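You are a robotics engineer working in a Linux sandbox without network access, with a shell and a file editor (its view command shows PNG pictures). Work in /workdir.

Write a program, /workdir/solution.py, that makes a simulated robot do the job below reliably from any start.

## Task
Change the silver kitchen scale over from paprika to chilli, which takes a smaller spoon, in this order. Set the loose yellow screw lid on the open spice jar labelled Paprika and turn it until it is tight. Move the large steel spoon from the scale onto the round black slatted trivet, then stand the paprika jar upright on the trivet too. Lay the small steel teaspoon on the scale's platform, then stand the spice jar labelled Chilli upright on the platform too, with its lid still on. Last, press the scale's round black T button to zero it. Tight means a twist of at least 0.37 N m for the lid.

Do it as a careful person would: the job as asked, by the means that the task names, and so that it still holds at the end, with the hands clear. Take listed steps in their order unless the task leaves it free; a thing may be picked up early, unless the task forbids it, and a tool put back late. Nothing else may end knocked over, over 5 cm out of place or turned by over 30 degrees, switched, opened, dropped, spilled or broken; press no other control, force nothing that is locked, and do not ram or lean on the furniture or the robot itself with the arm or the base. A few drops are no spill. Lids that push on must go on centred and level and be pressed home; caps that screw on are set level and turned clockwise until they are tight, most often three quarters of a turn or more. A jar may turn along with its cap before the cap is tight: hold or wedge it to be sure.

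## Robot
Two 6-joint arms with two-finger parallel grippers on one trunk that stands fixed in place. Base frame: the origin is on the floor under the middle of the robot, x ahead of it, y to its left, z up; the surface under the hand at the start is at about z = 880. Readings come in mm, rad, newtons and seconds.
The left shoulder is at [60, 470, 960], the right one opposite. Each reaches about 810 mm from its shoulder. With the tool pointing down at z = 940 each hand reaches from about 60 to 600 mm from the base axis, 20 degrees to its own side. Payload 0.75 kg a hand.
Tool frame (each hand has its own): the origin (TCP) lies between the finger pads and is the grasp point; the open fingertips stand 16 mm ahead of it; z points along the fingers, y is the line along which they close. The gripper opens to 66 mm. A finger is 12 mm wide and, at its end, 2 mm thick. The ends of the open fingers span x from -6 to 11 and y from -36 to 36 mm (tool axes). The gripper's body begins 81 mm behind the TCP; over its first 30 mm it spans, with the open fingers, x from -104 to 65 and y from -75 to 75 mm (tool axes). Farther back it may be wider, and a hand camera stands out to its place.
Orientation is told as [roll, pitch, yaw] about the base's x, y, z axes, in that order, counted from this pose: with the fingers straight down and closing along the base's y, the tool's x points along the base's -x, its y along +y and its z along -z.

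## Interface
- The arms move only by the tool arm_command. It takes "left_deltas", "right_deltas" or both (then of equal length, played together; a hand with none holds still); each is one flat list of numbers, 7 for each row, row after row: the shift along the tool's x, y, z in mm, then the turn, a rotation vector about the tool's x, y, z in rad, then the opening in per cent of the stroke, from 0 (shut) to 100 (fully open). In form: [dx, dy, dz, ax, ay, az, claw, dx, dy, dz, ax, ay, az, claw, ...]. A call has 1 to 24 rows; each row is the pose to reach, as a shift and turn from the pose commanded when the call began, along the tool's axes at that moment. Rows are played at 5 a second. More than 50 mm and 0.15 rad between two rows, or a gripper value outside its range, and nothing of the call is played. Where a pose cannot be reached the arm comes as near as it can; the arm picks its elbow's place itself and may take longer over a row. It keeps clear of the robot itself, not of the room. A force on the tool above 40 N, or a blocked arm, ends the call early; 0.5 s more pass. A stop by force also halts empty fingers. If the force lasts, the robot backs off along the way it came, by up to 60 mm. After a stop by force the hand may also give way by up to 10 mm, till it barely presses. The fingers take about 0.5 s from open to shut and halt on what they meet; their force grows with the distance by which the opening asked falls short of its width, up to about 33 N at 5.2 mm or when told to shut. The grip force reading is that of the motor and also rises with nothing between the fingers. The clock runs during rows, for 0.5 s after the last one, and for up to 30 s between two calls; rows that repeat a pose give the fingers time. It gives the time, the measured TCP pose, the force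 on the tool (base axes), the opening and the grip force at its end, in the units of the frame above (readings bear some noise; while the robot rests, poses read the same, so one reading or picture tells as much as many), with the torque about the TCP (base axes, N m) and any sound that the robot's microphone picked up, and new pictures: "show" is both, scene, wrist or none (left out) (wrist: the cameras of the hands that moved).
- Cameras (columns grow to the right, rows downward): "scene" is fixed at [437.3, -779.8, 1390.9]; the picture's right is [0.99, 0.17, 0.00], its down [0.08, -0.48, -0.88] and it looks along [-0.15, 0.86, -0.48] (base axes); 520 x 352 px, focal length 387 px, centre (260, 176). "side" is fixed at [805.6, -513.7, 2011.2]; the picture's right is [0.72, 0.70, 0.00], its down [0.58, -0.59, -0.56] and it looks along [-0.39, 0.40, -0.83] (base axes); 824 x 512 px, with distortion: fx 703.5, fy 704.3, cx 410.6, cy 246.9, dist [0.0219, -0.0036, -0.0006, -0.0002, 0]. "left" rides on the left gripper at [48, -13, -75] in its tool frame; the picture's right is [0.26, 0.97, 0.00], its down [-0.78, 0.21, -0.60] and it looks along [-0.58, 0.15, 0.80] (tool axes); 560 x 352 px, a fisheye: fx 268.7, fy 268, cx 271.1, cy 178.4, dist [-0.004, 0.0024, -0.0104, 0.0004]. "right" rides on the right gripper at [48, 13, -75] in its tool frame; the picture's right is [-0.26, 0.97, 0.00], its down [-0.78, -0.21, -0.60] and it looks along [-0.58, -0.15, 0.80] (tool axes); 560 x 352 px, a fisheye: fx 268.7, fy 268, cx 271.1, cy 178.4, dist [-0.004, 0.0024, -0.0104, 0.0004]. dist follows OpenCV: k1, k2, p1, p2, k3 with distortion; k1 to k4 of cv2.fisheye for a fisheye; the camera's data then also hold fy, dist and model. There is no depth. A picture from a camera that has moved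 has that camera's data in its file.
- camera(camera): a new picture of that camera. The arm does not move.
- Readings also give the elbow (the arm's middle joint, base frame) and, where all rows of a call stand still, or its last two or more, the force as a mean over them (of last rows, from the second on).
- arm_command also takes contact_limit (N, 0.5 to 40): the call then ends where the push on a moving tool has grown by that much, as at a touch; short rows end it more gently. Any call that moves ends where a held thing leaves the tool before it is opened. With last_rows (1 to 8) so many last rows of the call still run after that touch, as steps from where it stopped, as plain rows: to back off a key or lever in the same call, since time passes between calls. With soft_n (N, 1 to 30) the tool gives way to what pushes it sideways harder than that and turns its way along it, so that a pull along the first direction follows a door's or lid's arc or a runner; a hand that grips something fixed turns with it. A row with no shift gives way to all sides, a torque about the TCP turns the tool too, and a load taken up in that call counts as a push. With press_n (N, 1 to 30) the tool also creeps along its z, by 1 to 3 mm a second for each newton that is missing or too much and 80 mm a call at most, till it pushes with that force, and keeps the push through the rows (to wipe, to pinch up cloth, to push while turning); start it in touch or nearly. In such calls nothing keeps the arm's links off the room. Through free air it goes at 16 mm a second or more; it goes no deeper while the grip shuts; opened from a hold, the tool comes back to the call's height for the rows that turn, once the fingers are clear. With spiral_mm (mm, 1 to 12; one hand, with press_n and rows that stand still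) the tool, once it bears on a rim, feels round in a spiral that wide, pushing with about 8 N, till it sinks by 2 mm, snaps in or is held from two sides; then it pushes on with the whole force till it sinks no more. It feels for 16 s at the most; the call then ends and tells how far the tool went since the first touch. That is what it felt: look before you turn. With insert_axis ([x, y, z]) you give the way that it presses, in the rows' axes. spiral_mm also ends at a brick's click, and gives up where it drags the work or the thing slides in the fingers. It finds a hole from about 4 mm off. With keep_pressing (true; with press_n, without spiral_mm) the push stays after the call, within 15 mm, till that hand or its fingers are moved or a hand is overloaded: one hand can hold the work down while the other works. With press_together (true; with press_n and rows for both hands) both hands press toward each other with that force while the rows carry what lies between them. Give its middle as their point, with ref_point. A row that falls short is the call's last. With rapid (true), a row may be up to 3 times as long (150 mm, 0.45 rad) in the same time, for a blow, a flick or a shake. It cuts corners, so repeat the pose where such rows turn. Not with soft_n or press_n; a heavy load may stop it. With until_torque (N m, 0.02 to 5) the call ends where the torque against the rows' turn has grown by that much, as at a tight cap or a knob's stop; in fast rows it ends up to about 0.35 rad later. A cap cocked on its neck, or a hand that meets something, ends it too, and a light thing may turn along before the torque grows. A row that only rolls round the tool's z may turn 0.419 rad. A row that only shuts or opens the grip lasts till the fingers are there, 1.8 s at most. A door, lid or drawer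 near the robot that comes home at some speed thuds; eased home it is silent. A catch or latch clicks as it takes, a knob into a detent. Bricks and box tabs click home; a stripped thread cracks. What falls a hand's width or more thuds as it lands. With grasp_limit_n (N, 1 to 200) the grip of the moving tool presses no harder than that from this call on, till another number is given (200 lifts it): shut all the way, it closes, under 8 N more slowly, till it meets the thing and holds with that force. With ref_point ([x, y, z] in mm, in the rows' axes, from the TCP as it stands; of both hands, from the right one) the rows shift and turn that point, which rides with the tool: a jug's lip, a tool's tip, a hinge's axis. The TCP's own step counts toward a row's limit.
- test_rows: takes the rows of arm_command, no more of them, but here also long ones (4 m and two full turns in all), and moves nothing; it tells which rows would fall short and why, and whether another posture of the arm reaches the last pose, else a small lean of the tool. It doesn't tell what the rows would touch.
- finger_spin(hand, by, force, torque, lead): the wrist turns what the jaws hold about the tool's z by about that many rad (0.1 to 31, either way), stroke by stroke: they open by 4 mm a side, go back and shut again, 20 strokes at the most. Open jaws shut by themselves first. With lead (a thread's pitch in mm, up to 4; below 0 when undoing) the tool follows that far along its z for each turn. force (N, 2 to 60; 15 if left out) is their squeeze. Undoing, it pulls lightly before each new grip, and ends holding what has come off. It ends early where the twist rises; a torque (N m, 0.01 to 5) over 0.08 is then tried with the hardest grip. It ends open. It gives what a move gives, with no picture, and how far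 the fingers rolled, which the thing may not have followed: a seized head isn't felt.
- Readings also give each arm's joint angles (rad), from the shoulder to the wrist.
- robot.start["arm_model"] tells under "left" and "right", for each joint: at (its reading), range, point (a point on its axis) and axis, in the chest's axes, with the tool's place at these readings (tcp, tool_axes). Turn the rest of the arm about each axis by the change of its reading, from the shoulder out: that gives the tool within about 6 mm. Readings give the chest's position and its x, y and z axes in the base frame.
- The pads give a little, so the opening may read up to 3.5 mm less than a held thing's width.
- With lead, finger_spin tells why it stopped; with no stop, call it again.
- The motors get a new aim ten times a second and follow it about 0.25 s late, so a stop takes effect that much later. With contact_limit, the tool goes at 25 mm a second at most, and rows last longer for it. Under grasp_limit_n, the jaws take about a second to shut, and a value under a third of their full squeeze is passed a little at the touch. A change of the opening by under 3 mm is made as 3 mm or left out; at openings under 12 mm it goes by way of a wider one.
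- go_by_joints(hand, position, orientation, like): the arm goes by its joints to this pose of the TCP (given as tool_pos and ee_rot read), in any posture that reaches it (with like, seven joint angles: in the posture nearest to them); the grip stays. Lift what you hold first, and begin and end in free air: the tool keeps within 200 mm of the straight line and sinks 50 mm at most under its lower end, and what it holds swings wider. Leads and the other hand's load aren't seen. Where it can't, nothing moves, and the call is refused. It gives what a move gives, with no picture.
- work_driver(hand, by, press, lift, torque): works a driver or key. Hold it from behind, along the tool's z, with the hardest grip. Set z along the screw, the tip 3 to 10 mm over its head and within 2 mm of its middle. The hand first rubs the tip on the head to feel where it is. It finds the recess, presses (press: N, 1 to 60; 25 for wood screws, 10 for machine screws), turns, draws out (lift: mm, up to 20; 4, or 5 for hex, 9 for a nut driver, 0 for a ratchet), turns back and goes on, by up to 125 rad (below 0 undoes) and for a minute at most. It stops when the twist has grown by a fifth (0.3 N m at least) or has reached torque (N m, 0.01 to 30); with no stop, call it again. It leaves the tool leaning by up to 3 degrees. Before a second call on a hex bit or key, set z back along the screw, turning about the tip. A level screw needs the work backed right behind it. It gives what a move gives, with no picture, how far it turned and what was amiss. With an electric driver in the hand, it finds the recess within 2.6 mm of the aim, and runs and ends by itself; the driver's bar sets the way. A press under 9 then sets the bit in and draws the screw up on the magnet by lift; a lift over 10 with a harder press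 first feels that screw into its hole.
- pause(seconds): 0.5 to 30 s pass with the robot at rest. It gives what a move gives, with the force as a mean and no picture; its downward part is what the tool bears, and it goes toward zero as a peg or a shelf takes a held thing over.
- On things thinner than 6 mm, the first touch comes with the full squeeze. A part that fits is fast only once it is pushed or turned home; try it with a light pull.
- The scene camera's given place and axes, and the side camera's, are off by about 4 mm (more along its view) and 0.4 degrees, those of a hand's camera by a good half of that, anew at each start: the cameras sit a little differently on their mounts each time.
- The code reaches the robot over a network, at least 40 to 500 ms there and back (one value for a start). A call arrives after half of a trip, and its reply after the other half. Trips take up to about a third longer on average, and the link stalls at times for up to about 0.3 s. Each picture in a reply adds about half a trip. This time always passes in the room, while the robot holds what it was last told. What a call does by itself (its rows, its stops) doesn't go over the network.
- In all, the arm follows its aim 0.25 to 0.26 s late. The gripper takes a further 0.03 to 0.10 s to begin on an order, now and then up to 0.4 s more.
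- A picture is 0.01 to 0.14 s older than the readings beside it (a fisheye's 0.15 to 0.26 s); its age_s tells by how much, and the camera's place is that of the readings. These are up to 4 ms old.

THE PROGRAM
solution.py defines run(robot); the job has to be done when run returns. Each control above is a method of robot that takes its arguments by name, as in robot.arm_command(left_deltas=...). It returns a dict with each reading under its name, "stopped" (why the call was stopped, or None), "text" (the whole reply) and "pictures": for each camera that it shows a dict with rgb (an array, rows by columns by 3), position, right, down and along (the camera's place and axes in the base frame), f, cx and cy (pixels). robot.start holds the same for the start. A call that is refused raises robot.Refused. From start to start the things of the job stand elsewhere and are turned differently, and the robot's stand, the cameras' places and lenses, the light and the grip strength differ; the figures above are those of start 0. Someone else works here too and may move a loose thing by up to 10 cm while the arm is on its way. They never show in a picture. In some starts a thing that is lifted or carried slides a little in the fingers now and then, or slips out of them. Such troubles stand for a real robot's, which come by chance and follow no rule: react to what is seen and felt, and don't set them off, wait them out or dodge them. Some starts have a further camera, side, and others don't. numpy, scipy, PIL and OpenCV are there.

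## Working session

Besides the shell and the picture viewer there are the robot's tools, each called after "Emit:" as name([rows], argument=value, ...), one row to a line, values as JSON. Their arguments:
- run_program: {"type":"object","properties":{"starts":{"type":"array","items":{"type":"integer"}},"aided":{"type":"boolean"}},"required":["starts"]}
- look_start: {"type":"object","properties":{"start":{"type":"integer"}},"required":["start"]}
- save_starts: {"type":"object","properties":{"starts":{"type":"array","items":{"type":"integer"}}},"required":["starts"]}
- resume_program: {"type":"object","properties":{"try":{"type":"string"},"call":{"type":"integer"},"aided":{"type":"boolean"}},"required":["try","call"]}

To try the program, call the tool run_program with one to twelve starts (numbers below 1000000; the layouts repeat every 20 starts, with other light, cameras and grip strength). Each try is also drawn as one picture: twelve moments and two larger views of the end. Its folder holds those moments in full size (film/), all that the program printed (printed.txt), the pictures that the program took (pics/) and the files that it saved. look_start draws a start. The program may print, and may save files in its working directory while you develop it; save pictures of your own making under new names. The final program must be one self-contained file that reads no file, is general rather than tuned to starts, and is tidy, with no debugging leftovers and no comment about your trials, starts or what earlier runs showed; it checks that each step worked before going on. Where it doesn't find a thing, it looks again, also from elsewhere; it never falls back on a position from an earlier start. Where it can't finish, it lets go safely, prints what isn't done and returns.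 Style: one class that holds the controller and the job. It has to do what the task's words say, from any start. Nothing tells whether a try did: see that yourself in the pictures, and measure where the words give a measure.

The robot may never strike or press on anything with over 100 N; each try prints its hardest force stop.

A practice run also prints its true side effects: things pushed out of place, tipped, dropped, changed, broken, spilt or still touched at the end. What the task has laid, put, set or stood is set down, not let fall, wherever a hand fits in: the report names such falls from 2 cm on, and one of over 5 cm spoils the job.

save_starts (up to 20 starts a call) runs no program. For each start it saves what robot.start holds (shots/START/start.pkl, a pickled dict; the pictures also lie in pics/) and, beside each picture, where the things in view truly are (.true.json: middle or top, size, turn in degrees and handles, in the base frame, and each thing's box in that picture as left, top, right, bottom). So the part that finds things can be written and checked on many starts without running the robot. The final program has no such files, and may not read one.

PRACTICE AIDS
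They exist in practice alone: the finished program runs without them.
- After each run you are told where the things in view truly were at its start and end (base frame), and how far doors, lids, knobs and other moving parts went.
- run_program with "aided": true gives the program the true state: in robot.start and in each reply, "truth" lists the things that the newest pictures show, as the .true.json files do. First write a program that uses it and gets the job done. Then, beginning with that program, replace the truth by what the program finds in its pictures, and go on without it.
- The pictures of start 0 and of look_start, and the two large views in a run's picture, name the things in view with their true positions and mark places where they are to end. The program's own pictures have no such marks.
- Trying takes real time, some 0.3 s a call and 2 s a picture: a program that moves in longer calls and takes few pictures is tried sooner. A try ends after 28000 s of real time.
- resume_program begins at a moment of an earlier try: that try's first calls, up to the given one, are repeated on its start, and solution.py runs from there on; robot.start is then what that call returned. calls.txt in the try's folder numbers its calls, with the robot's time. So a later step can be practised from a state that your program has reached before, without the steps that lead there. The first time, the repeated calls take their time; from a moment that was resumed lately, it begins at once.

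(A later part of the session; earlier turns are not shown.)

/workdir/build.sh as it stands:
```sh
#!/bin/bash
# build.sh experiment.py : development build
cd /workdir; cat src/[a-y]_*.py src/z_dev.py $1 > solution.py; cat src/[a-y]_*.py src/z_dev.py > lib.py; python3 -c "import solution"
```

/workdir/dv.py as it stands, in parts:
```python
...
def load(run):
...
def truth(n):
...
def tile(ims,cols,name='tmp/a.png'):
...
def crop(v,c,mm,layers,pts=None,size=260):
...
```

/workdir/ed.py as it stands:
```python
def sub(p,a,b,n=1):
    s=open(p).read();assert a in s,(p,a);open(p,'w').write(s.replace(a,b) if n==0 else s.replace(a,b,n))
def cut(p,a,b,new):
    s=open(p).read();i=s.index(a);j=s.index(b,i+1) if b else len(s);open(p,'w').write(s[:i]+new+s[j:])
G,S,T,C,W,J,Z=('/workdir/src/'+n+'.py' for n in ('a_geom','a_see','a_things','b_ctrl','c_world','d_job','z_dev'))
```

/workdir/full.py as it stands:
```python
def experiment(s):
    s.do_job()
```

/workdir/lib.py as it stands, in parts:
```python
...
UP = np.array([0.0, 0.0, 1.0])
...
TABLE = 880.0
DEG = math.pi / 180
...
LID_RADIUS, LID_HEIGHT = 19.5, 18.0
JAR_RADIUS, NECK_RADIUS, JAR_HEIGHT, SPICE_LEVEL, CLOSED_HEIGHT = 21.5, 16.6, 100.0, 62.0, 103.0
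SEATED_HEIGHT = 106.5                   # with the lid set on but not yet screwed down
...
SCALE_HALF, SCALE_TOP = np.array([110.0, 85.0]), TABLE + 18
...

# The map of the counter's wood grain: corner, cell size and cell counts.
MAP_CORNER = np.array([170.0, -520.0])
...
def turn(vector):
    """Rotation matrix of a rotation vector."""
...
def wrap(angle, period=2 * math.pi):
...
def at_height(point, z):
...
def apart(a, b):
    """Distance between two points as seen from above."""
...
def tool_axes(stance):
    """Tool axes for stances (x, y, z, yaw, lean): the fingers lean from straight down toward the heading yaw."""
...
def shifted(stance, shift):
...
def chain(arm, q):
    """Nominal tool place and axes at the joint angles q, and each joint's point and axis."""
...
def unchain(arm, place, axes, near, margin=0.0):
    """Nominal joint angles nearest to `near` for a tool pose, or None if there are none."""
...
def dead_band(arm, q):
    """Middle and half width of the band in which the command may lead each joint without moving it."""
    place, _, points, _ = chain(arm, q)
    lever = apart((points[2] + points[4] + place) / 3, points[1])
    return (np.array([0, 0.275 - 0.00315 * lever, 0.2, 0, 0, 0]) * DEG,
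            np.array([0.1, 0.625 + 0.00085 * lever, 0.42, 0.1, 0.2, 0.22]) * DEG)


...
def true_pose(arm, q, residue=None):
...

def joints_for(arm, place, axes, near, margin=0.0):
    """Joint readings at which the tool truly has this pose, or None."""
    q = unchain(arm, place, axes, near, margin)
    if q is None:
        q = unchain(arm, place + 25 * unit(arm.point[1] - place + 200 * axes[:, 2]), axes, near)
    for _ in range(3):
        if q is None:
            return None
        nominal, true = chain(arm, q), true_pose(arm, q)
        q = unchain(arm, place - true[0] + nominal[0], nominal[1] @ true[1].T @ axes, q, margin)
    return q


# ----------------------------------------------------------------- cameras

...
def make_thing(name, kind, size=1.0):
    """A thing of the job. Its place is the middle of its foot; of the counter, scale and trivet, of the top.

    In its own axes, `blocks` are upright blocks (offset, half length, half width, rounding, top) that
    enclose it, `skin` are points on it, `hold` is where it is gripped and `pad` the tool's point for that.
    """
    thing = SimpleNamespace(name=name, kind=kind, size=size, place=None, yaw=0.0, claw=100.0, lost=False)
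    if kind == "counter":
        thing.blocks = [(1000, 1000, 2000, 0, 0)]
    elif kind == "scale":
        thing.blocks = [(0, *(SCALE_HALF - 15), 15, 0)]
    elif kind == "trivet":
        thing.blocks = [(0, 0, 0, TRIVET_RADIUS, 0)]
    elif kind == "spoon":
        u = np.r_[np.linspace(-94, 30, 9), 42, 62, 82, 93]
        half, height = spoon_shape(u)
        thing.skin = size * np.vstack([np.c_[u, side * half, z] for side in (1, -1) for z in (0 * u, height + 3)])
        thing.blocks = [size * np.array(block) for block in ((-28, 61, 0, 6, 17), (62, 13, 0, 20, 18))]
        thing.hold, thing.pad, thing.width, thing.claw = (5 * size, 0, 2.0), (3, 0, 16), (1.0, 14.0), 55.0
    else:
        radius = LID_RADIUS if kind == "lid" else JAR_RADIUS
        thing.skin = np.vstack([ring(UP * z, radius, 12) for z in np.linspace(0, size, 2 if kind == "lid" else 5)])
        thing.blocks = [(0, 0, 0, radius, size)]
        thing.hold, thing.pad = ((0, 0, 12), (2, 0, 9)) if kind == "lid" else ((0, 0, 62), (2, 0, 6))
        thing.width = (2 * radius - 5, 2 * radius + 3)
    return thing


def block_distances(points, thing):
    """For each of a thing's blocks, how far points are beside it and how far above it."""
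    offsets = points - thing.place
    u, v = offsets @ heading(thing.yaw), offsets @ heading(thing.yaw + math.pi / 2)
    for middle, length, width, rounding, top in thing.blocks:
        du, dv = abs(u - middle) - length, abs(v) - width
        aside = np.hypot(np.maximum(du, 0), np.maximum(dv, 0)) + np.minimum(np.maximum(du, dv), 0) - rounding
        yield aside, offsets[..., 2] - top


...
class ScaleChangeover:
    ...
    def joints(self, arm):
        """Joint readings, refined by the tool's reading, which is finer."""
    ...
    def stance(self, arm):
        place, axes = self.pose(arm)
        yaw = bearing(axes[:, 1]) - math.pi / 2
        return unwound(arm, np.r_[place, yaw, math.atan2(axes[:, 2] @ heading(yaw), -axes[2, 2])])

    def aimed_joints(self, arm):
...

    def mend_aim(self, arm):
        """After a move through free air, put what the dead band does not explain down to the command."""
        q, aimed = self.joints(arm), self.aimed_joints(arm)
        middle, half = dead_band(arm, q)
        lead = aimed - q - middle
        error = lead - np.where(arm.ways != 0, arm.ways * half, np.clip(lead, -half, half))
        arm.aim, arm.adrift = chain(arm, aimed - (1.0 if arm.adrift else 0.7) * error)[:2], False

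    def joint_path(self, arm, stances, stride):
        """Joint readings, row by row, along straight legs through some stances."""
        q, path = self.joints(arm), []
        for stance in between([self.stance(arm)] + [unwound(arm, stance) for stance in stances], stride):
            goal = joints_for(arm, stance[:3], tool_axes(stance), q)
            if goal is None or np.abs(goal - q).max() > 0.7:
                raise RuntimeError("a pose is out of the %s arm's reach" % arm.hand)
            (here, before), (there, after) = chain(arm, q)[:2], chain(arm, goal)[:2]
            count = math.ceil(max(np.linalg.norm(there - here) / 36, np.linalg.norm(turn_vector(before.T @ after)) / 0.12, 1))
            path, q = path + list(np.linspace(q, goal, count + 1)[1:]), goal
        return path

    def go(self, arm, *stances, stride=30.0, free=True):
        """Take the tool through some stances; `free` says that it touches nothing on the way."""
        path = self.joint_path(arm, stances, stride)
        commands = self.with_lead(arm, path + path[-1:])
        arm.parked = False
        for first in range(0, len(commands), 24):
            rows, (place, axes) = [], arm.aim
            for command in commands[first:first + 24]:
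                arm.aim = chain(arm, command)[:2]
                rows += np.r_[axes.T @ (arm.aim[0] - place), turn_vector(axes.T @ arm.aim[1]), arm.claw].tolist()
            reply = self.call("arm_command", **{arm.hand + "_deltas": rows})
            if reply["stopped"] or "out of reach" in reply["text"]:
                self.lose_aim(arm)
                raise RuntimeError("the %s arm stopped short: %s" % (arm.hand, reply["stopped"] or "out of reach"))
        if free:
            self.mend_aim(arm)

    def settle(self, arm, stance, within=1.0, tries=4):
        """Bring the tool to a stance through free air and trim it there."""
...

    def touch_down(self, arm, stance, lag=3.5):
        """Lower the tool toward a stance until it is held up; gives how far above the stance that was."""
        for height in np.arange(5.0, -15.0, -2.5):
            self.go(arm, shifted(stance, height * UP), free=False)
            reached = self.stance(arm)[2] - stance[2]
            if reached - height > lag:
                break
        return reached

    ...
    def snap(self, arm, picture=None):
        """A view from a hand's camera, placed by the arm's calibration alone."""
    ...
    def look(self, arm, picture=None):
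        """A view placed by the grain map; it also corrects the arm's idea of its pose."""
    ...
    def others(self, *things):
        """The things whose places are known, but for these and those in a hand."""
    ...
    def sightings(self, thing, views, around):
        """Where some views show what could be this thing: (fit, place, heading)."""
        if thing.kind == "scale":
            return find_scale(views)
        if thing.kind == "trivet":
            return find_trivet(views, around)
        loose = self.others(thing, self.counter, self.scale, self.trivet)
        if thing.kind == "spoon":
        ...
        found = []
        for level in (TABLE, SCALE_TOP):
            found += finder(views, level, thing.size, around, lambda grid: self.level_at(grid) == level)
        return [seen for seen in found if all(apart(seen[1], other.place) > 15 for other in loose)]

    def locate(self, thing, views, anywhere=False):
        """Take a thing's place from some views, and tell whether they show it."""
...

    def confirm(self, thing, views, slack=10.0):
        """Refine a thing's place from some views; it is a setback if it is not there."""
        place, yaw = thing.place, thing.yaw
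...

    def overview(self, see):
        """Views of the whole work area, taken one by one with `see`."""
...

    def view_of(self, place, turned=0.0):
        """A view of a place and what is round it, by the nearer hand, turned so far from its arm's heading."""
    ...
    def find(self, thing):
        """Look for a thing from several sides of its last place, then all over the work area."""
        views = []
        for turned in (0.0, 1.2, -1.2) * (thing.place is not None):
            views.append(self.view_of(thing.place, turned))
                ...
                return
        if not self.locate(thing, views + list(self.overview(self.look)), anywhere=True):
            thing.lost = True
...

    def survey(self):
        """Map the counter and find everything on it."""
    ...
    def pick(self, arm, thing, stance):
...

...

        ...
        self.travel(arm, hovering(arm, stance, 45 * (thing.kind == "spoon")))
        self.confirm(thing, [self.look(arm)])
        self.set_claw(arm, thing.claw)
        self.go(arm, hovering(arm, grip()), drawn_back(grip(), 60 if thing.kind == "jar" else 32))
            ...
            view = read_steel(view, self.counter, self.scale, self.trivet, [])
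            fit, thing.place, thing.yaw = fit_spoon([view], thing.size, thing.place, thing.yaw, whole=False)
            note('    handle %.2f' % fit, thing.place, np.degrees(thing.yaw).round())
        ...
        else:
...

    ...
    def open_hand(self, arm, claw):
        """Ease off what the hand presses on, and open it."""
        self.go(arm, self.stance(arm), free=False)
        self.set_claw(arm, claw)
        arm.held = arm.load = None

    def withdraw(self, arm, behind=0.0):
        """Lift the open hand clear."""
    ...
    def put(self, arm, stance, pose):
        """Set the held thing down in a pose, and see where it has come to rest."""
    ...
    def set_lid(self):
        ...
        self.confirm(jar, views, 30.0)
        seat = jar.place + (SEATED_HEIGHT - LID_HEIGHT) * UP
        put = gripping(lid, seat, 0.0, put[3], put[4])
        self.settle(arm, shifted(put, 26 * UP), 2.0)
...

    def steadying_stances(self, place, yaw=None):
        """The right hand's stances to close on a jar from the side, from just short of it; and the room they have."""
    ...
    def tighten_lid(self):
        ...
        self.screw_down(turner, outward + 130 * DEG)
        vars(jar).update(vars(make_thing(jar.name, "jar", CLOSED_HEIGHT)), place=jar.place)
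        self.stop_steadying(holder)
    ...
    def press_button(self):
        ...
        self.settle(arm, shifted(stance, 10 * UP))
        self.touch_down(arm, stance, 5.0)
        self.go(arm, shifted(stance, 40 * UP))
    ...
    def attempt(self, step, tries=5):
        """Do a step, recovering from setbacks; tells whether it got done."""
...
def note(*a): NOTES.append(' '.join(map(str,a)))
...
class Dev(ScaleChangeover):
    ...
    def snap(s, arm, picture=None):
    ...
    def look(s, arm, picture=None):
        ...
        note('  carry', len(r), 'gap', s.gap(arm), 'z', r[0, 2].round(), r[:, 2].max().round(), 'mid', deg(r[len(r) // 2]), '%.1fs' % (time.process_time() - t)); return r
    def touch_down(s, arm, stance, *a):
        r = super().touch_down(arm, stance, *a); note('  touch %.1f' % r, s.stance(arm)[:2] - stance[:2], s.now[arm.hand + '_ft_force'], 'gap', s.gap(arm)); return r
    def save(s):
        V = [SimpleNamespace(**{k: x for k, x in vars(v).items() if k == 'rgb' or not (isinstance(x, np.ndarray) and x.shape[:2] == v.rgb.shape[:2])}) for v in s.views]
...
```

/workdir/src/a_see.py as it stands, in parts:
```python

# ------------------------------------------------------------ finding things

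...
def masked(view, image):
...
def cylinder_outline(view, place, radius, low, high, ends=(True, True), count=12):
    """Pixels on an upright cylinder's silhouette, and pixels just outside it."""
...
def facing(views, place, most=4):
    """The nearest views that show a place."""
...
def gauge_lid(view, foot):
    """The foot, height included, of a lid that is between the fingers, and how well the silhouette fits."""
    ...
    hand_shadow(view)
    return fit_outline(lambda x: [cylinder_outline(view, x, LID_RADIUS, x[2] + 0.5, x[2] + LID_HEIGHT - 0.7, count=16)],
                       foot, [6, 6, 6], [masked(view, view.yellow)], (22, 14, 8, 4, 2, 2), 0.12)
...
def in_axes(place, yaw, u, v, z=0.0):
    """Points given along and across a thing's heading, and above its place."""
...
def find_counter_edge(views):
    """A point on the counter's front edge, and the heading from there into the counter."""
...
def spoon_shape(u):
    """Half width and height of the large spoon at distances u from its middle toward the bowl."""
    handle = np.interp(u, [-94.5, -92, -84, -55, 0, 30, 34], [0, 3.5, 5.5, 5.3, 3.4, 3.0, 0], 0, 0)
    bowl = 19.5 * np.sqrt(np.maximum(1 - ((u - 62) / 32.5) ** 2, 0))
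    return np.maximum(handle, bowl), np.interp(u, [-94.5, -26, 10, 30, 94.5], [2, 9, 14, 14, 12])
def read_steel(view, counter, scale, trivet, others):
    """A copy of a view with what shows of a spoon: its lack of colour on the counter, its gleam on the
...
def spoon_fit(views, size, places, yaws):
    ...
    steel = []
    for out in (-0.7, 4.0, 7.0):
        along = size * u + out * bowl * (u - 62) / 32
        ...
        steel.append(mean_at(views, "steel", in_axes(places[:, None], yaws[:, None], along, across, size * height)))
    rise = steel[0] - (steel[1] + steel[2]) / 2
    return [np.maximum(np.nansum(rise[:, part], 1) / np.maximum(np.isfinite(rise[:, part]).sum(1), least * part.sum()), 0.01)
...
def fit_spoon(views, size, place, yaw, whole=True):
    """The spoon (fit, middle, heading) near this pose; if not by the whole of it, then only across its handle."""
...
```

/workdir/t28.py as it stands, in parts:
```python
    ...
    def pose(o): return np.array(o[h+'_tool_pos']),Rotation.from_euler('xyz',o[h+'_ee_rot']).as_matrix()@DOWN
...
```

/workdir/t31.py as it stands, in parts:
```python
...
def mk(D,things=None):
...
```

View /workdir/tmp/a.png

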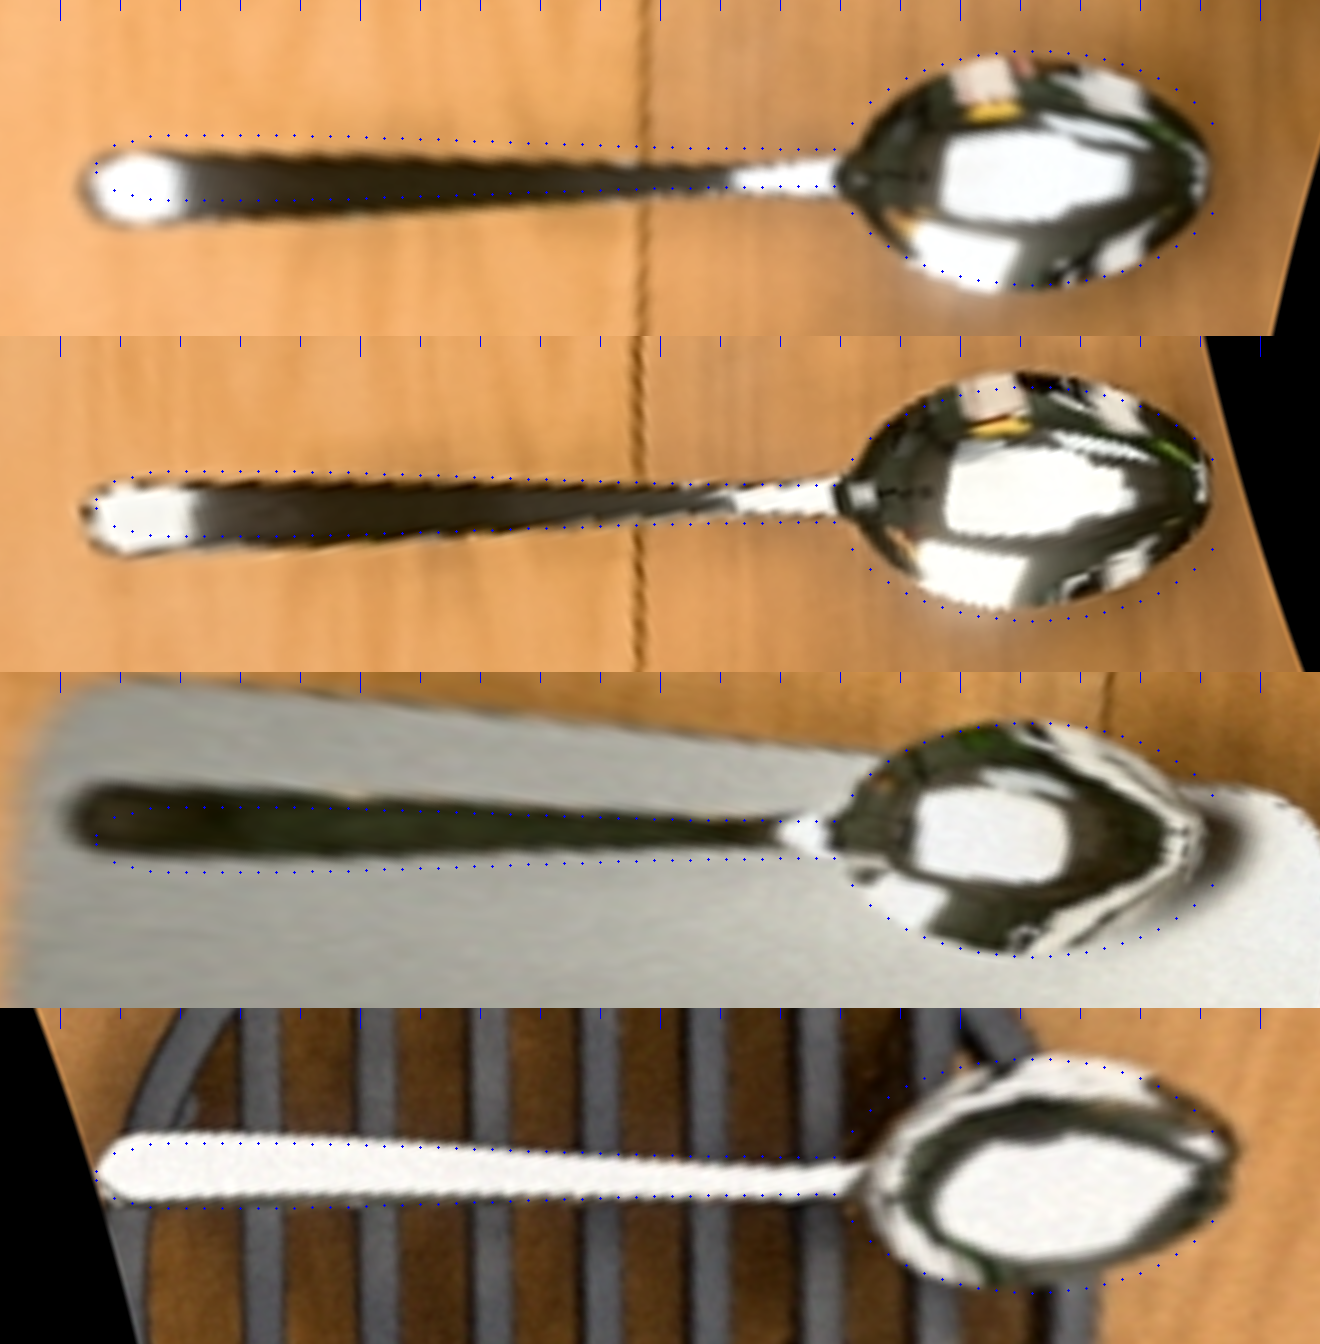

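```bash
cd /workdir && python3 - <<'E'
from ed import *
sub(S,"[0, 3.5, 5.5, 5.3, 3.4, 3.0, 0], 0, 0)","[0, 3.5, 5.6, 5.2, 2.8, 2.5, 0], 0, 0)")
sub(S,"bowl = 19.5 * np.sqrt(np.maximum(1 - ((u - 62) / 32.5) ** 2, 0))","bowl = 19.3 * np.maximum(1 - ((u - 62) / 32.5) ** 2, 0) ** 0.7")
sub(S,"for out in (-0.7, 4.0, 7.0):","for out in (-2.2, -0.8, 4.0, 7.0):")
sub(S,"rise = steel[0] - (steel[1] + steel[2]) / 2","rise = (steel[0] + steel[1] - steel[2] - steel[3]) / 2")
E
./build.sh full.py; python3 t34.py 010_start122:30,31:spoon 010_start130:39,35:spoon 010_start131:44:spoon 010_start131:53:teaspoon; python3 t20.py | awk '{ if (NR%2) print; else {n=split($0,a,"\\], \\["); print "      ",a[n-1],"|",a[n]}}' | cut -c1-200
```

```text
010_start122 30 ['0.54 [363.6   0.  880. ] 178', '0.28 [340.5 213.7 898. ] -98', '0.25 [339.2 178.7 898. ] -92']
010_start122 31 ['0.61 [363.5   0.7 880. ] 178', '0.58 [356.8   0.5 880. ] 178', '0.36 [341.2 215.  898. ] -98', '0.29 [340.5 194.7 898. ] -90']
010_start130 39 ['0.73 [470.4 -48.  880. ] 91', '0.63 [470.7 -44.4 880. ] 91']
010_start130 35 ['0.66 [459.6 268.3 898. ] 175', '0.66 [460.1 268.1 898. ] 174', '0.59 [467.2 268.9 898. ] 177', '0.27 [560.2 270.4 880. ] 173']
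010_start131 44 ['0.65 [ 368.1 -231.5  898. ] -18', '0.54 [ 363.9 -230.8  898. ] -19']
010_start131 53 ['0.42 [322.6 185.7 880. ] -115', '0.27 [374.6 138.  898. ] -94', '0.26 [317.4 167.6 880. ] -109']
101 198.0 1 kitc [-5  1] triv [-1  1] lid [-4  0] chil [-5 -3] papr [-5  1] spoo [-215  -60] teas [197  36] 9.2s
       '0.49', '0.47', '0.42' | '0.33', '0.32', '0.32']]
102 200.0 -1 kitc [ 1 -6] triv [-3 -2] lid [ 0 -4] chil [-2 -2] papr [ 0 -5] spoo [  1 -10] teas [ 3 -4] 9.3s
       '0.50', '0.50', '0.35' | '0.80', '0.80', '0.27']]
103 202.0 0 kitc [-1  3] triv [2 7] lid [0 4] chil [1 5] papr [-1  4] spoo [-5  1] teas [-2  4] 9.7s
       '0.46', '0.44', '0.44' | '0.80', '0.80', '0.80']]
104 200.0 0 kitc [ 0 -4] triv [-3  0] lid [-1 -3] chil [-1 -2] papr [-1 -4] spoo [-1 -4] teas [ 1 -2] 10.0s
       '0.44', '0.37', '0.34' | '0.78', '0.78', '0.78']]
105 198.0 0 kitc [-5  1] triv [-1  3] lid [-4  1] chil [-2  2] papr [-5  1] spoo [-8  3] teas [-4  1] 9.6s
       '0.55', '0.55', '0.54' | '0.87', '0.85', '0.52']]
106 200.0 1 kitc [-4  3] triv [1 3] lid [-3  2] chil [-1  3] papr [-3  3] spoo [-8  1] teas [-4  2] 9.8s
       '0.47', '0.47', '0.47' | '0.87', '0.86', '0.81']]
107 204.0 0 kitc [1 1] triv [4 1] lid [2 0] chil [2 2] papr [1 2] spoo [8 2] teas [1 1] 9.4s
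       '0.43', '0.43', '0.36' | '0.79', '0.79', '0.79']]
108 202.0 0 kitc [ 1 -1] triv [3 0] lid [ 1 -2] chil [ 2 -1] papr [ 1 -1] spoo [2 0] teas [ 1 -2] 9.6s
       '0.47', '0.47', '0.45' | '0.89', '0.88', '0.88']]
110 248.0 1 kitc [-5  4] triv [3 7] lid [-2  3] chil [0 5] papr [-6  4] spoo [-9  1] teas [-5  2] 9.9s
       '0.58', '0.57', '0.55' | '0.67', '0.67']]
111 246.0 0 kitc [-5 -1] triv [-5  1] lid [-5  0] chil [-5  0] papr [-6  0] spoo [-5 -1] teas [-4  1] 9.8s
       '0.51', '0.51', '0.50' | '0.77', '0.39', '0.25']]
112 208.0 -1 kitc [ 9 -6] triv [ 5 -5] lid [ 8 -5] chil [ 7 -5] papr [ 8 -7] spoo [-180  -64] teas [ 265 -661] 9.7s
       '0.45', '0.41', '0.41' | '0.32', '0.25']]
116 202.0 0 kitc [ 0 -1] triv [0 1] lid [0 0] chil [0 0] papr [ 0 -1] spoo [ 0 -3] teas [ 1 -3] 10.2s
       '0.46', '0.42', '0.28' | '0.67', '0.66', '0.38']]
```

```bash
cd /workdir && cat > t36.py <<'E'
from t31 import *
ims=[]
for n in (101,112,104,107,103,116):
    D=load('005_start%d'%n);s=mk(D);V=D['views'][:10];s.counter.place,s.counter.yaw=find_counter_edge(V)
    for th in s.things[1:6]: s.locate(th,V)
    T=truth(n);pl=at_height(T['spoon'][0]+s.scale.place-T['kitchen scale'][0],898)
    W=facing([read_steel(v,s.counter,s.scale,s.trivet,s.others(s.counter,s.scale,s.trivet)) for v in V],pl,2)
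    ims.append(np.vstack([crop(w,pl,115,[w.rgb,masked(w,w.steel)],None,260) for w in W]))
tile(ims,6)
E
python3 t36.py
```

```text
(no output)
```

View /workdir/tmp/a.png

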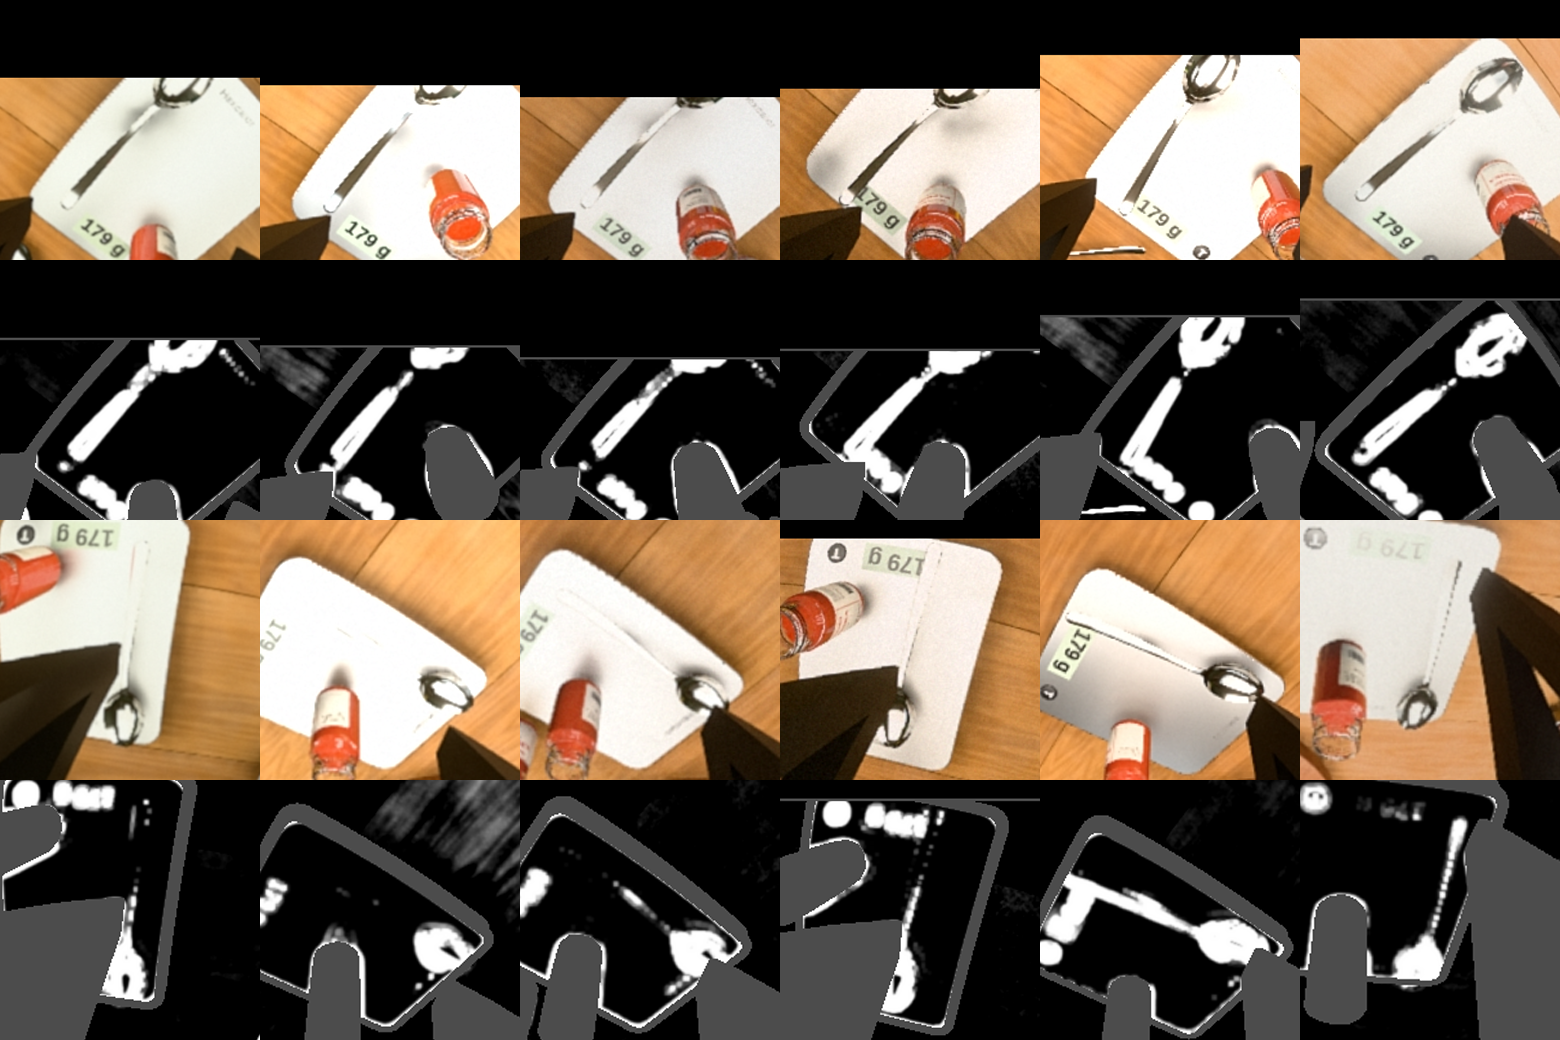

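```bash
cd /workdir && cp -r src old/src_ctx3 && python3 - <<'E'
from ed import *
cut(G,'def joints_for','# ----------------------------------------------------------------- cameras','''def joints_for(arm, place, axes, near):
    """Joint readings close to `near` at which the tool truly has this pose, or None."""
    q = near
    for _ in range(4):
        nominal, true = chain(arm, q), true_pose(arm, q)
        q = unchain(arm, place - true[0] + nominal[0], nominal[1] @ true[1].T @ axes, q)
        if q is None:
            break
    return q


''')
sub(G,"np.array([0.1, 0.625 + 0.00085 * lever, 0.42, 0.1, 0.2, 0.22]) * DEG)","np.array([0.07, 0.55 + 0.00085 * lever, 0.27, 0.05, 0.17, 0.22]) * DEG)")
sub(G,"# The map of the counter's wood grain","""# Torques of the shoulder and the elbow, in N m, at which they slip against their friction: rising, sinking.
SLIP_UP, SLIP_DOWN = np.array([-3.2, -1.9]), np.array([2.0, 1.8])

# The map of the counter's wood grain""")
cut(C,'    def mend_aim','    def joint_path','''    def torques(self, arm):
        """The torques of the shoulder and the elbow; the force reading is reckoned from them for the wrist's middle."""
        _, _, points, axes = chain(arm, self.joints(arm))
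        return np.cross(points[4] - points[1:3], axes[1:3]) @ self.now[arm.hand + "_ft_force"] / 1000

    def mend_aim(self, arm):
        """After a move through free air, put what the dead band does not explain down to the command."""
        q, aimed = self.joints(arm), self.aimed_joints(arm)
        middle, half = dead_band(arm, q)
        lead = aimed - q - middle
        side = np.where(arm.ways != 0, arm.ways, lead / half)
        side[1:3] = 1.2 * (2 * self.torques(arm) - SLIP_UP - SLIP_DOWN) / (SLIP_DOWN - SLIP_UP)
        error = lead - np.clip(side, -1, 1) * half
        arm.aim, arm.adrift = chain(arm, aimed - (1.0 if arm.adrift else 0.8) * error)[:2], False

''')
cut(C,'    def go(','        commands = self.with_lead','''    def go(self, arm, *stances, stride=30.0, free=True):
        """Take the tool through some stances; `free` says that it touches nothing on the way."""
        self.follow(arm, self.joint_path(arm, stances, stride))
        if free:
            self.mend_aim(arm)

    def follow(self, arm, path):
''')
sub(C,'''"out of reach"))
        if free:
            self.mend_aim(arm)
''','''"out of reach"))
''')
cut(C,'    def touch_down','    # ---------','''    def touch_down(self, arm, stance, push=1.1):
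        """Lower the tool toward a stance until a joint pushes so many N m; gives how far above the stance that is."""
        for height in np.arange(min(self.stance(arm)[2] - stance[2] - 2.5, 5.0), -15.0, -2.5):
            self.go(arm, shifted(stance, height * UP), free=False)
            reached = self.stance(arm)[2] - stance[2]
            note('      step %.1f %.1f' % (height, reached), self.torques(arm) - SLIP_DOWN, (self.stance(arm) - stance)[:2])
            if (self.torques(arm) - SLIP_DOWN).max() > push and reached > height + 0.5:
                break
            self.mend_aim(arm)
        return reached

''')
sub(W,"self.go(arm, self.stance(arm), free=False)\n","self.follow(arm, [self.joints(arm)])\n")
sub(T,"claw=100.0, lost=False)","claw=100.0, lost=False, faint=False)")
sub(W,"        for level in (TABLE, SCALE_TOP):\n","        for level in (SCALE_TOP,) if thing is self.spoon and thing.place is None else (TABLE, SCALE_TOP):\n")
cut(W,'    def confirm','    def overview','''    def miss(self, thing):
        """It is a setback if a thing does not show where it should, unless it was missed there before and not gone."""
        if not thing.faint:
            thing.lost = True
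            raise RuntimeError("the %s is not where it was" % thing.name)

    def confirm(self, thing, views, slack=14.0):
        """Refine a thing's place from some views; it is a setback if it has moved."""
        place, yaw = thing.place, thing.yaw
        if not self.locate(thing, views):
            self.miss(thing)
        elif apart(place, thing.place) > slack or thing.kind == "spoon" and abs(wrap(thing.yaw - yaw)) > 0.2:
            raise RuntimeError("the %s has moved" % thing.name)

''')
cut(W,'        views = []\n        for turned in (0.0','        if not self.locate(thing, views + list','''        views, last = [], thing.place
        for turned in (0.0, 1.2, -1.2) * (last is not None):
            views.append(self.view_of(last, turned))
            if self.locate(thing, views):
                thing.faint = apart(last, thing.place) < 8
                return
''')
cut(W,'            fit, thing.place, thing.yaw = fit_spoon','        else:\n            self.confirm','''            fit, *pose = fit_spoon([view], thing.size, thing.place, thing.yaw, whole=False)
            note('    handle %.2f' % fit, pose[0], np.degrees(pose[1]).round())
            if fit > 0.25:
                thing.place, thing.yaw = pose
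            else:
                self.miss(thing)
''')
sub(W,"        place, axes = self.pose(arm)\n        arm.held,","        place, axes = self.pose(arm)\n        thing.faint = False\n        arm.held,")
sub(S,"cylinder_outline(view, x, LID_RADIUS, x[2] + 0.5, x[2] + LID_HEIGHT - 0.7, count=16)","cylinder_outline(view, x, LID_RADIUS - 0.3, x[2] + 0.8, x[2] + LID_HEIGHT - 1, count=16)")
cut(J,'        seat = jar.place + (SEATED_HEIGHT - LID_HEIGHT) * UP\n','    def steadying_stances','''        self.seat_lid(arm, jar.place + (SEATED_HEIGHT - LID_HEIGHT) * UP, put[3], put[4])
        self.open_hand(arm, 100.0)
        self.snap(arm)
        self.withdraw(arm)
        lid.place, lid.lost = None, True
        remake(jar, "jar", SEATED_HEIGHT)
        if not self.locate(jar, [self.look(arm)]):
            remake(jar, "open jar", JAR_HEIGHT)
            jar.lost = True
            raise RuntimeError("the lid has not stayed on the jar")

    def seat_lid(self, arm, seat, yaw, lean):
        """Hook the held lid, a little tilted, over the jar's neck, level it and lower it onto the thread."""
        def over(ahead, aside, height, tilt=0.0):
            stance = np.r_[in_axes(seat, yaw, ahead, aside, height), yaw, lean + tilt]
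            return shifted(stance, -tool_axes(stance) @ in_hand)

        def gauge(view):
            place, axes = view.tool
            foot, share = gauge_lid(view, place + axes @ in_hand)
            note('in hand', axes.T @ (foot - place), 'from seat', turn(-yaw * UP) @ (foot - seat), '%.2f' % share)
            if share < 0.35:
                raise RuntimeError("the lid sits askew in the fingers")
            return axes.T @ (foot - place), foot

        in_hand = arm.load[:12].mean(0)
        self.settle(arm, over(0, 0, 28), 2.0)
        in_hand = gauge(self.look(arm))[0]
        for ahead, aside in ((0, 0), (-1.5, 0), (1.5, 0), (0, 1.5), (0, -1.5), (0, 0), (-3, 0), (3, 0), (-1.5, 2.5), (-1.5, -2.5)):
            self.settle(arm, over(ahead - 1.7, aside, 18, 8 * DEG), 1.0)
            self.touch_down(arm, over(ahead - 1.7, aside, 7.5, 8 * DEG), depth=0.5)
            self.go(arm, over(ahead, aside, 6), free=False)
            self.touch_down(arm, over(ahead, aside, 0))
            in_hand, foot = gauge(self.snap(arm))
            if np.linalg.norm(foot - seat) < 4.5:
                return
            self.go(arm, shifted(self.stance(arm), 12 * UP), stride=10.0)
        raise RuntimeError("the lid does not go onto the neck")

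''')
sub(J,'vars(jar).update(vars(make_thing(jar.name, "jar", CLOSED_HEIGHT)), place=jar.place)','remake(jar, "jar", CLOSED_HEIGHT)')
sub(T,'def block_distances','''def remake(thing, kind, size):
    vars(thing).update(vars(make_thing(thing.name, kind, size)), place=thing.place)


def block_distances''')
sub(C,"def touch_down(self, arm, stance, push=1.1):","def touch_down(self, arm, stance, push=1.1, depth=15.0):")
sub(C,"np.arange(min(self.stance(arm)[2] - stance[2] - 2.5, 5.0), -15.0, -2.5):","np.arange(5.0 if self.stance(arm)[2] > stance[2] + 7 else 2.5, -depth, -2.5):")
sub(J,"self.touch_down(arm, stance, 5.0)","self.touch_down(arm, stance, 2.6)")
sub(J,"tries=5","tries=8")
sub(Z,"def touch_down(s, arm, stance, *a):\n        r = super().touch_down(arm, stance, *a)","def touch_down(s, arm, stance, *a, **k):\n        r = super().touch_down(arm, stance, *a, **k)")
sub(Z,"    def save(s):","""    def settle(s, arm, stance, within=1.0, tries=4):
        n = s.n; super().settle(arm, stance, within, tries); note('    settle', within, s.n - n, (s.stance(arm) - stance)[:3])
    def save(s):""")
E
grep -n "joints_for" src/*.py; cat > e6.py <<'E'
def experiment(s):
    s.survey()
    s.attempt(s.set_lid, 2)
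E
./build.sh e6.py && python3 t20.py | awk 'NR%2' | cut -c1-150
```

```text
src/a_geom.py:200:def joints_for(arm, place, axes, near):
src/b_ctrl.py:85:            goal = joints_for(arm, stance[:3], tool_axes(stance), q)
101 198.0 1 kitc [-5  1] triv [-1  1] lid [-4  0] chil [-5 -3] papr [-5  1] spoo [-5  2] teas [-5 -2] 7.4s
102 200.0 -1 kitc [ 1 -6] triv [-3 -2] lid [ 0 -4] chil [-2 -2] papr [ 0 -5] spoo [  1 -10] teas [ 3 -4] 7.7s
103 202.0 0 kitc [-1  3] triv [2 7] lid [0 4] chil [1 5] papr [-1  4] spoo [-5  1] teas [-2  4] 6.6s
104 200.0 0 kitc [ 0 -4] triv [-3  0] lid [-1 -3] chil [-1 -2] papr [-1 -4] spoo [-1 -4] teas [ 1 -2] 7.2s
105 198.0 0 kitc [-5  1] triv [-1  3] lid [-4  1] chil [-2  2] papr [-5  1] spoo [-8  3] teas [-4  1] 6.4s
106 200.0 1 kitc [-4  3] triv [1 3] lid [-3  2] chil [-1  3] papr [-3  3] spoo [-8  1] teas [-4  2] 6.4s
107 204.0 0 kitc [1 1] triv [4 1] lid [2 0] chil [2 2] papr [1 2] spoo [8 2] teas [1 1] 6.4s
108 202.0 0 kitc [ 1 -1] triv [3 0] lid [ 1 -2] chil [ 2 -1] papr [ 1 -1] spoo [2 0] teas [ 1 -2] 6.1s
110 248.0 1 kitc [-5  4] triv [3 7] lid [-2  3] chil [0 5] papr [-6  4] spoo [-9  1] teas [-5  2] 6.6s
111 246.0 0 kitc [-5 -1] triv [-5  1] lid [-5  0] chil [-5  0] papr [-6  0] spoo [-5 -1] teas [-4  1] 6.4s
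112 208.0 -1 kitc [ 9 -6] triv [ 5 -5] lid [ 8 -5] chil [ 7 -5] papr [ 8 -7] spoo [10 -8] teas [ 8 -5] 6.3s
116 202.0 0 kitc [ 0 -1] triv [0 1] lid [0 0] chil [0 0] papr [ 0 -1] spoo [ 0 -3] teas [ 1 -3] 6.2s
```

Emit:
run_program(starts=[123,131,144,145])

```text
start 123: the program ran to its end; ended at 114 s after 76 calls; force stops 0; side effects: none; picture: runs/011_start123/film.png
truly, at the start (base frame, mm): spice jar middle [430.0, 143.0, 948.0], turned -59.0 degrees; spoon middle [408.0, 248.0, 907.0], turned 9.0 degrees; trivet middle [303.0, -264.0, 889.0], turned 106.0 degrees; teaspoon middle [241.0, 238.0, 887.0], turned 130.0 degrees; kitchen scale pan top [438.0, 200.0, 898.0], turned -90.0 degrees; spice jar middle [258.0, -35.0, 930.0], turned -79.0 degrees; kitchen scale tare button middle [334.0, 145.0, 899.0], slid to -0.0 (shut 0.0, open 2.0); lid middle [258.0, -35.0, 974.0], turned -79.0 degrees; kitchen scale middle [420.0, 200.0, 889.0], turned -90.0 degrees; lid middle [280.0, 70.0, 889.0], turned -90.0 degrees; steel stone dish middle [555.0, 440.0, 895.0], turned -90.0 degrees; pitted cherry middle [670.0, -16.0, 916.0], turned 37.0 degrees
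truly, at the end (base frame, mm): spice jar middle [431.0, 141.0, 948.0], turned -59.0 degrees; spoon middle [408.0, 248.0, 907.0], turned 9.0 degrees; trivet middle [303.0, -264.0, 889.0], turned 106.0 degrees; teaspoon middle [241.0, 238.0, 887.0], turned 130.0 degrees; kitchen scale pan top [438.0, 200.0, 898.0], turned -90.0 degrees; spice jar middle [258.0, -35.0, 930.0], turned -79.0 degrees; kitchen scale tare button middle [334.0, 145.0, 899.0], slid to -0.0 (shut 0.0, open 2.0); lid middle [431.0, 141.0, 995.0], turned -74.0 degrees; kitchen scale middle [420.0, 200.0, 889.0], turned -90.0 degrees; lid middle [258.0, -35.0, 974.0], turned -79.0 degrees; pitted cherry middle [687.0, 30.0, 916.0], turned -64.0 degrees; pitted cherry middle [670.0, -16.0, 916.0], turned 37.0 degrees; pitted cherry middle [707.0, 44.0, 916.0], turned -142.0 degrees; pitted cherry middle [692.0, 2.0, 916.0], turned -40.0 degrees; cherry stone middle [554.0, 418.0, 887.0], turned -168.0 degrees; cherry stone middle [544.0, 424.0, 887.0], turned 4.0 degrees
truly, parts that move: kitchen scale tare button slides from 0 (shut) to 2 (open) mm: -0 at the start, -0 to -0 on the way, -0 at the end

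start 131: the program ran to its end; ended at 109 s after 58 calls; force stops 0; side effects: none; picture: runs/011_start131/film.png
truly, at the start (base frame, mm): spice jar middle [414.0, 113.0, 948.0], turned 44.0 degrees; spoon middle [520.0, 151.0, 907.0], turned 114.0 degrees; trivet middle [375.0, -212.0, 889.0], turned -109.0 degrees; teaspoon middle [303.0, 199.0, 887.0], turned -114.0 degrees; kitchen scale pan top [488.0, 150.0, 898.0], turned -90.0 degrees; spice jar middle [436.0, -46.0, 930.0], turned 86.0 degrees; kitchen scale tare button middle [384.0, 95.0, 899.0], slid to -0.0 (shut 0.0, open 2.0); lid middle [436.0, -46.0, 974.0], turned 86.0 degrees; lid middle [330.0, 20.0, 889.0], turned -90.0 degrees; kitchen scale middle [470.0, 150.0, 889.0], turned -90.0 degrees; steel stone dish middle [605.0, 390.0, 895.0], turned -90.0 degrees
truly, at the end (base frame, mm): spice jar middle [414.0, 113.0, 948.0], turned 44.0 degrees; spoon middle [520.0, 151.0, 907.0], turned 114.0 degrees; trivet middle [375.0, -212.0, 889.0], turned -109.0 degrees; teaspoon middle [303.0, 199.0, 887.0], turned -114.0 degrees; kitchen scale pan top [488.0, 150.0, 898.0], turned -90.0 degrees; spice jar middle [436.0, -46.0, 930.0], turned 86.0 degrees; kitchen scale tare button middle [384.0, 95.0, 899.0], slid to -0.0 (shut 0.0, open 2.0); lid middle [414.0, 113.0, 995.0], turned -60.0 degrees; lid middle [436.0, -46.0, 974.0], turned 86.0 degrees; kitchen scale middle [470.0, 150.0, 889.0], turned -90.0 degrees; cherry stone middle [594.0, 374.0, 887.0], turned 4.0 degrees; cherry stone middle [604.0, 368.0, 887.0], turned -168.0 degrees; cherry stone middle [594.0, 386.0, 887.0], turned -43.0 degrees; pitted cherry middle [715.0, -16.0, 916.0], turned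 70.0 degrees; cherry stone middle [604.0, 381.0, 887.0], turned 145.0 degrees; cherry stone middle [618.0, 374.0, 887.0], turned -27.0 degrees
truly, parts that move: kitchen scale tare button slides from 0 (shut) to 2 (open) mm: -0 at the start, -0 to -0 on the way, -0 at the end

start 144: the program ran to its end; ended at 99 s after 54 calls; force stops 0; side effects: none; picture: runs/011_start144/film.png
truly, at the start (base frame, mm): spice jar middle [409.0, 171.0, 948.0], turned 63.0 degrees; spoon middle [430.0, 250.0, 907.0], turned 0.0 degrees; trivet middle [348.0, -258.0, 889.0], turned -98.0 degrees; teaspoon middle [244.0, 213.0, 887.0], turned -94.0 degrees; kitchen scale pan top [438.0, 200.0, 898.0], turned -90.0 degrees; spice jar middle [389.0, 72.0, 930.0], turned -164.0 degrees; kitchen scale tare button middle [334.0, 145.0, 899.0], slid to -0.0 (shut 0.0, open 2.0); lid middle [389.0, 72.0, 974.0], turned -164.0 degrees; lid middle [280.0, 70.0, 889.0], turned -90.0 degrees; kitchen scale middle [420.0, 200.0, 889.0], turned -90.0 degrees; pitted cherry middle [664.0, 7.0, 916.0], turned 8.0 degrees; pitted cherry middle [670.0, -16.0, 916.0], turned 37.0 degrees; pitted cherry middle [665.0, 34.0, 916.0], turned 70.0 degrees; steel stone dish middle [555.0, 440.0, 895.0], turned -90.0 degrees
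truly, at the end (base frame, mm): spice jar middle [412.0, 171.0, 948.0], turned 62.0 degrees; spoon middle [430.0, 250.0, 907.0], turned 0.0 degrees; trivet middle [348.0, -258.0, 889.0], turned -98.0 degrees; teaspoon middle [244.0, 213.0, 887.0], turned -94.0 degrees; kitchen scale pan top [438.0, 200.0, 898.0], turned -90.0 degrees; spice jar middle [389.0, 72.0, 930.0], turned -164.0 degrees; kitchen scale tare button middle [334.0, 145.0, 899.0], slid to -0.0 (shut 0.0, open 2.0); lid middle [412.0, 171.0, 995.0], turned 0.0 degrees; lid middle [389.0, 72.0, 974.0], turned -164.0 degrees; kitchen scale middle [420.0, 200.0, 889.0], turned -90.0 degrees; pitted cherry middle [665.0, 34.0, 916.0], turned 70.0 degrees; pitted cherry middle [682.0, 56.0, 916.0], turned -13.0 degrees; pitted cherry middle [664.0, 7.0, 916.0], turned 8.0 degrees; cherry stone middle [554.0, 418.0, 887.0], turned -168.0 degrees; cherry stone middle [544.0, 424.0, 887.0], turned 4.0 degrees; pitted cherry middle [687.0, 30.0, 916.0], turned -64.0 degrees
truly, parts that move: kitchen scale tare button slides from 0 (shut) to 2 (open) mm: -0 at the start, -0 to -0 on the way, -0 at the end

start 145: the program ran to its end; ended at 89 s after 51 calls; force stops 0; side effects: none; picture: runs/011_start145/film.png
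truly, at the start (base frame, mm): spice jar middle [362.0, 177.0, 948.0], turned -35.0 degrees; spoon middle [487.0, 194.0, 907.0], turned 93.0 degrees; trivet middle [283.0, -200.0, 889.0], turned -20.0 degrees; teaspoon middle [253.0, 174.0, 887.0], turned -111.0 degrees; kitchen scale pan top [438.0, 200.0, 898.0], turned -90.0 degrees; spice jar middle [295.0, -13.0, 930.0], turned 112.0 degrees; kitchen scale tare button middle [334.0, 145.0, 899.0], slid to -0.0 (shut 0.0, open 2.0); kitchen scale middle [420.0, 200.0, 889.0], turned -90.0 degrees; steel stone dish middle [555.0, 440.0, 895.0], turned -90.0 degrees; lid middle [280.0, 70.0, 889.0], turned -90.0 degrees; lid middle [295.0, -13.0, 974.0], turned 112.0 degrees; beef short rib middle [456.0, -717.0, 907.0], turned 10.0 degrees; lime middle [650.0, -394.0, 924.0], turned -87.0 degrees; lime middle [664.0, -471.0, 925.0], turned -90.0 degrees; cream sugar bowl middle [765.0, 400.0, 905.0], turned -90.0 degrees; pitted cherry middle [682.0, 57.0, 916.0], turned -13.0 degrees
truly, at the end (base frame, mm): spice jar middle [363.0, 176.0, 948.0], turned -35.0 degrees; spoon middle [487.0, 194.0, 907.0], turned 93.0 degrees; trivet middle [283.0, -200.0, 889.0], turned -20.0 degrees; teaspoon middle [253.0, 174.0, 887.0], turned -111.0 degrees; kitchen scale pan top [438.0, 200.0, 898.0], turned -90.0 degrees; spice jar middle [295.0, -13.0, 930.0], turned 112.0 degrees; kitchen scale tare button middle [334.0, 145.0, 899.0], slid to -0.0 (shut 0.0, open 2.0); lid middle [363.0, 176.0, 995.0], turned -60.0 degrees; kitchen scale middle [420.0, 200.0, 889.0], turned -90.0 degrees; lid middle [295.0, -13.0, 974.0], turned 112.0 degrees; cherry stone middle [544.0, 425.0, 887.0], turned 4.0 degrees; cherry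 stone middle [554.0, 418.0, 887.0], turned -168.0 degrees; cherry stone middle [544.0, 436.0, 887.0], turned -43.0 degrees; cherry stone middle [554.0, 431.0, 887.0], turned 145.0 degrees; cherry stone middle [568.0, 424.0, 887.0], turned -27.0 degrees; steel stone dish middle [555.0, 440.0, 895.0], turned -90.0 degrees
truly, parts that move: kitchen scale tare button slides from 0 (shut) to 2 (open) mm: -0 at the start, -0 to -0 on the way, -0 at the end
```

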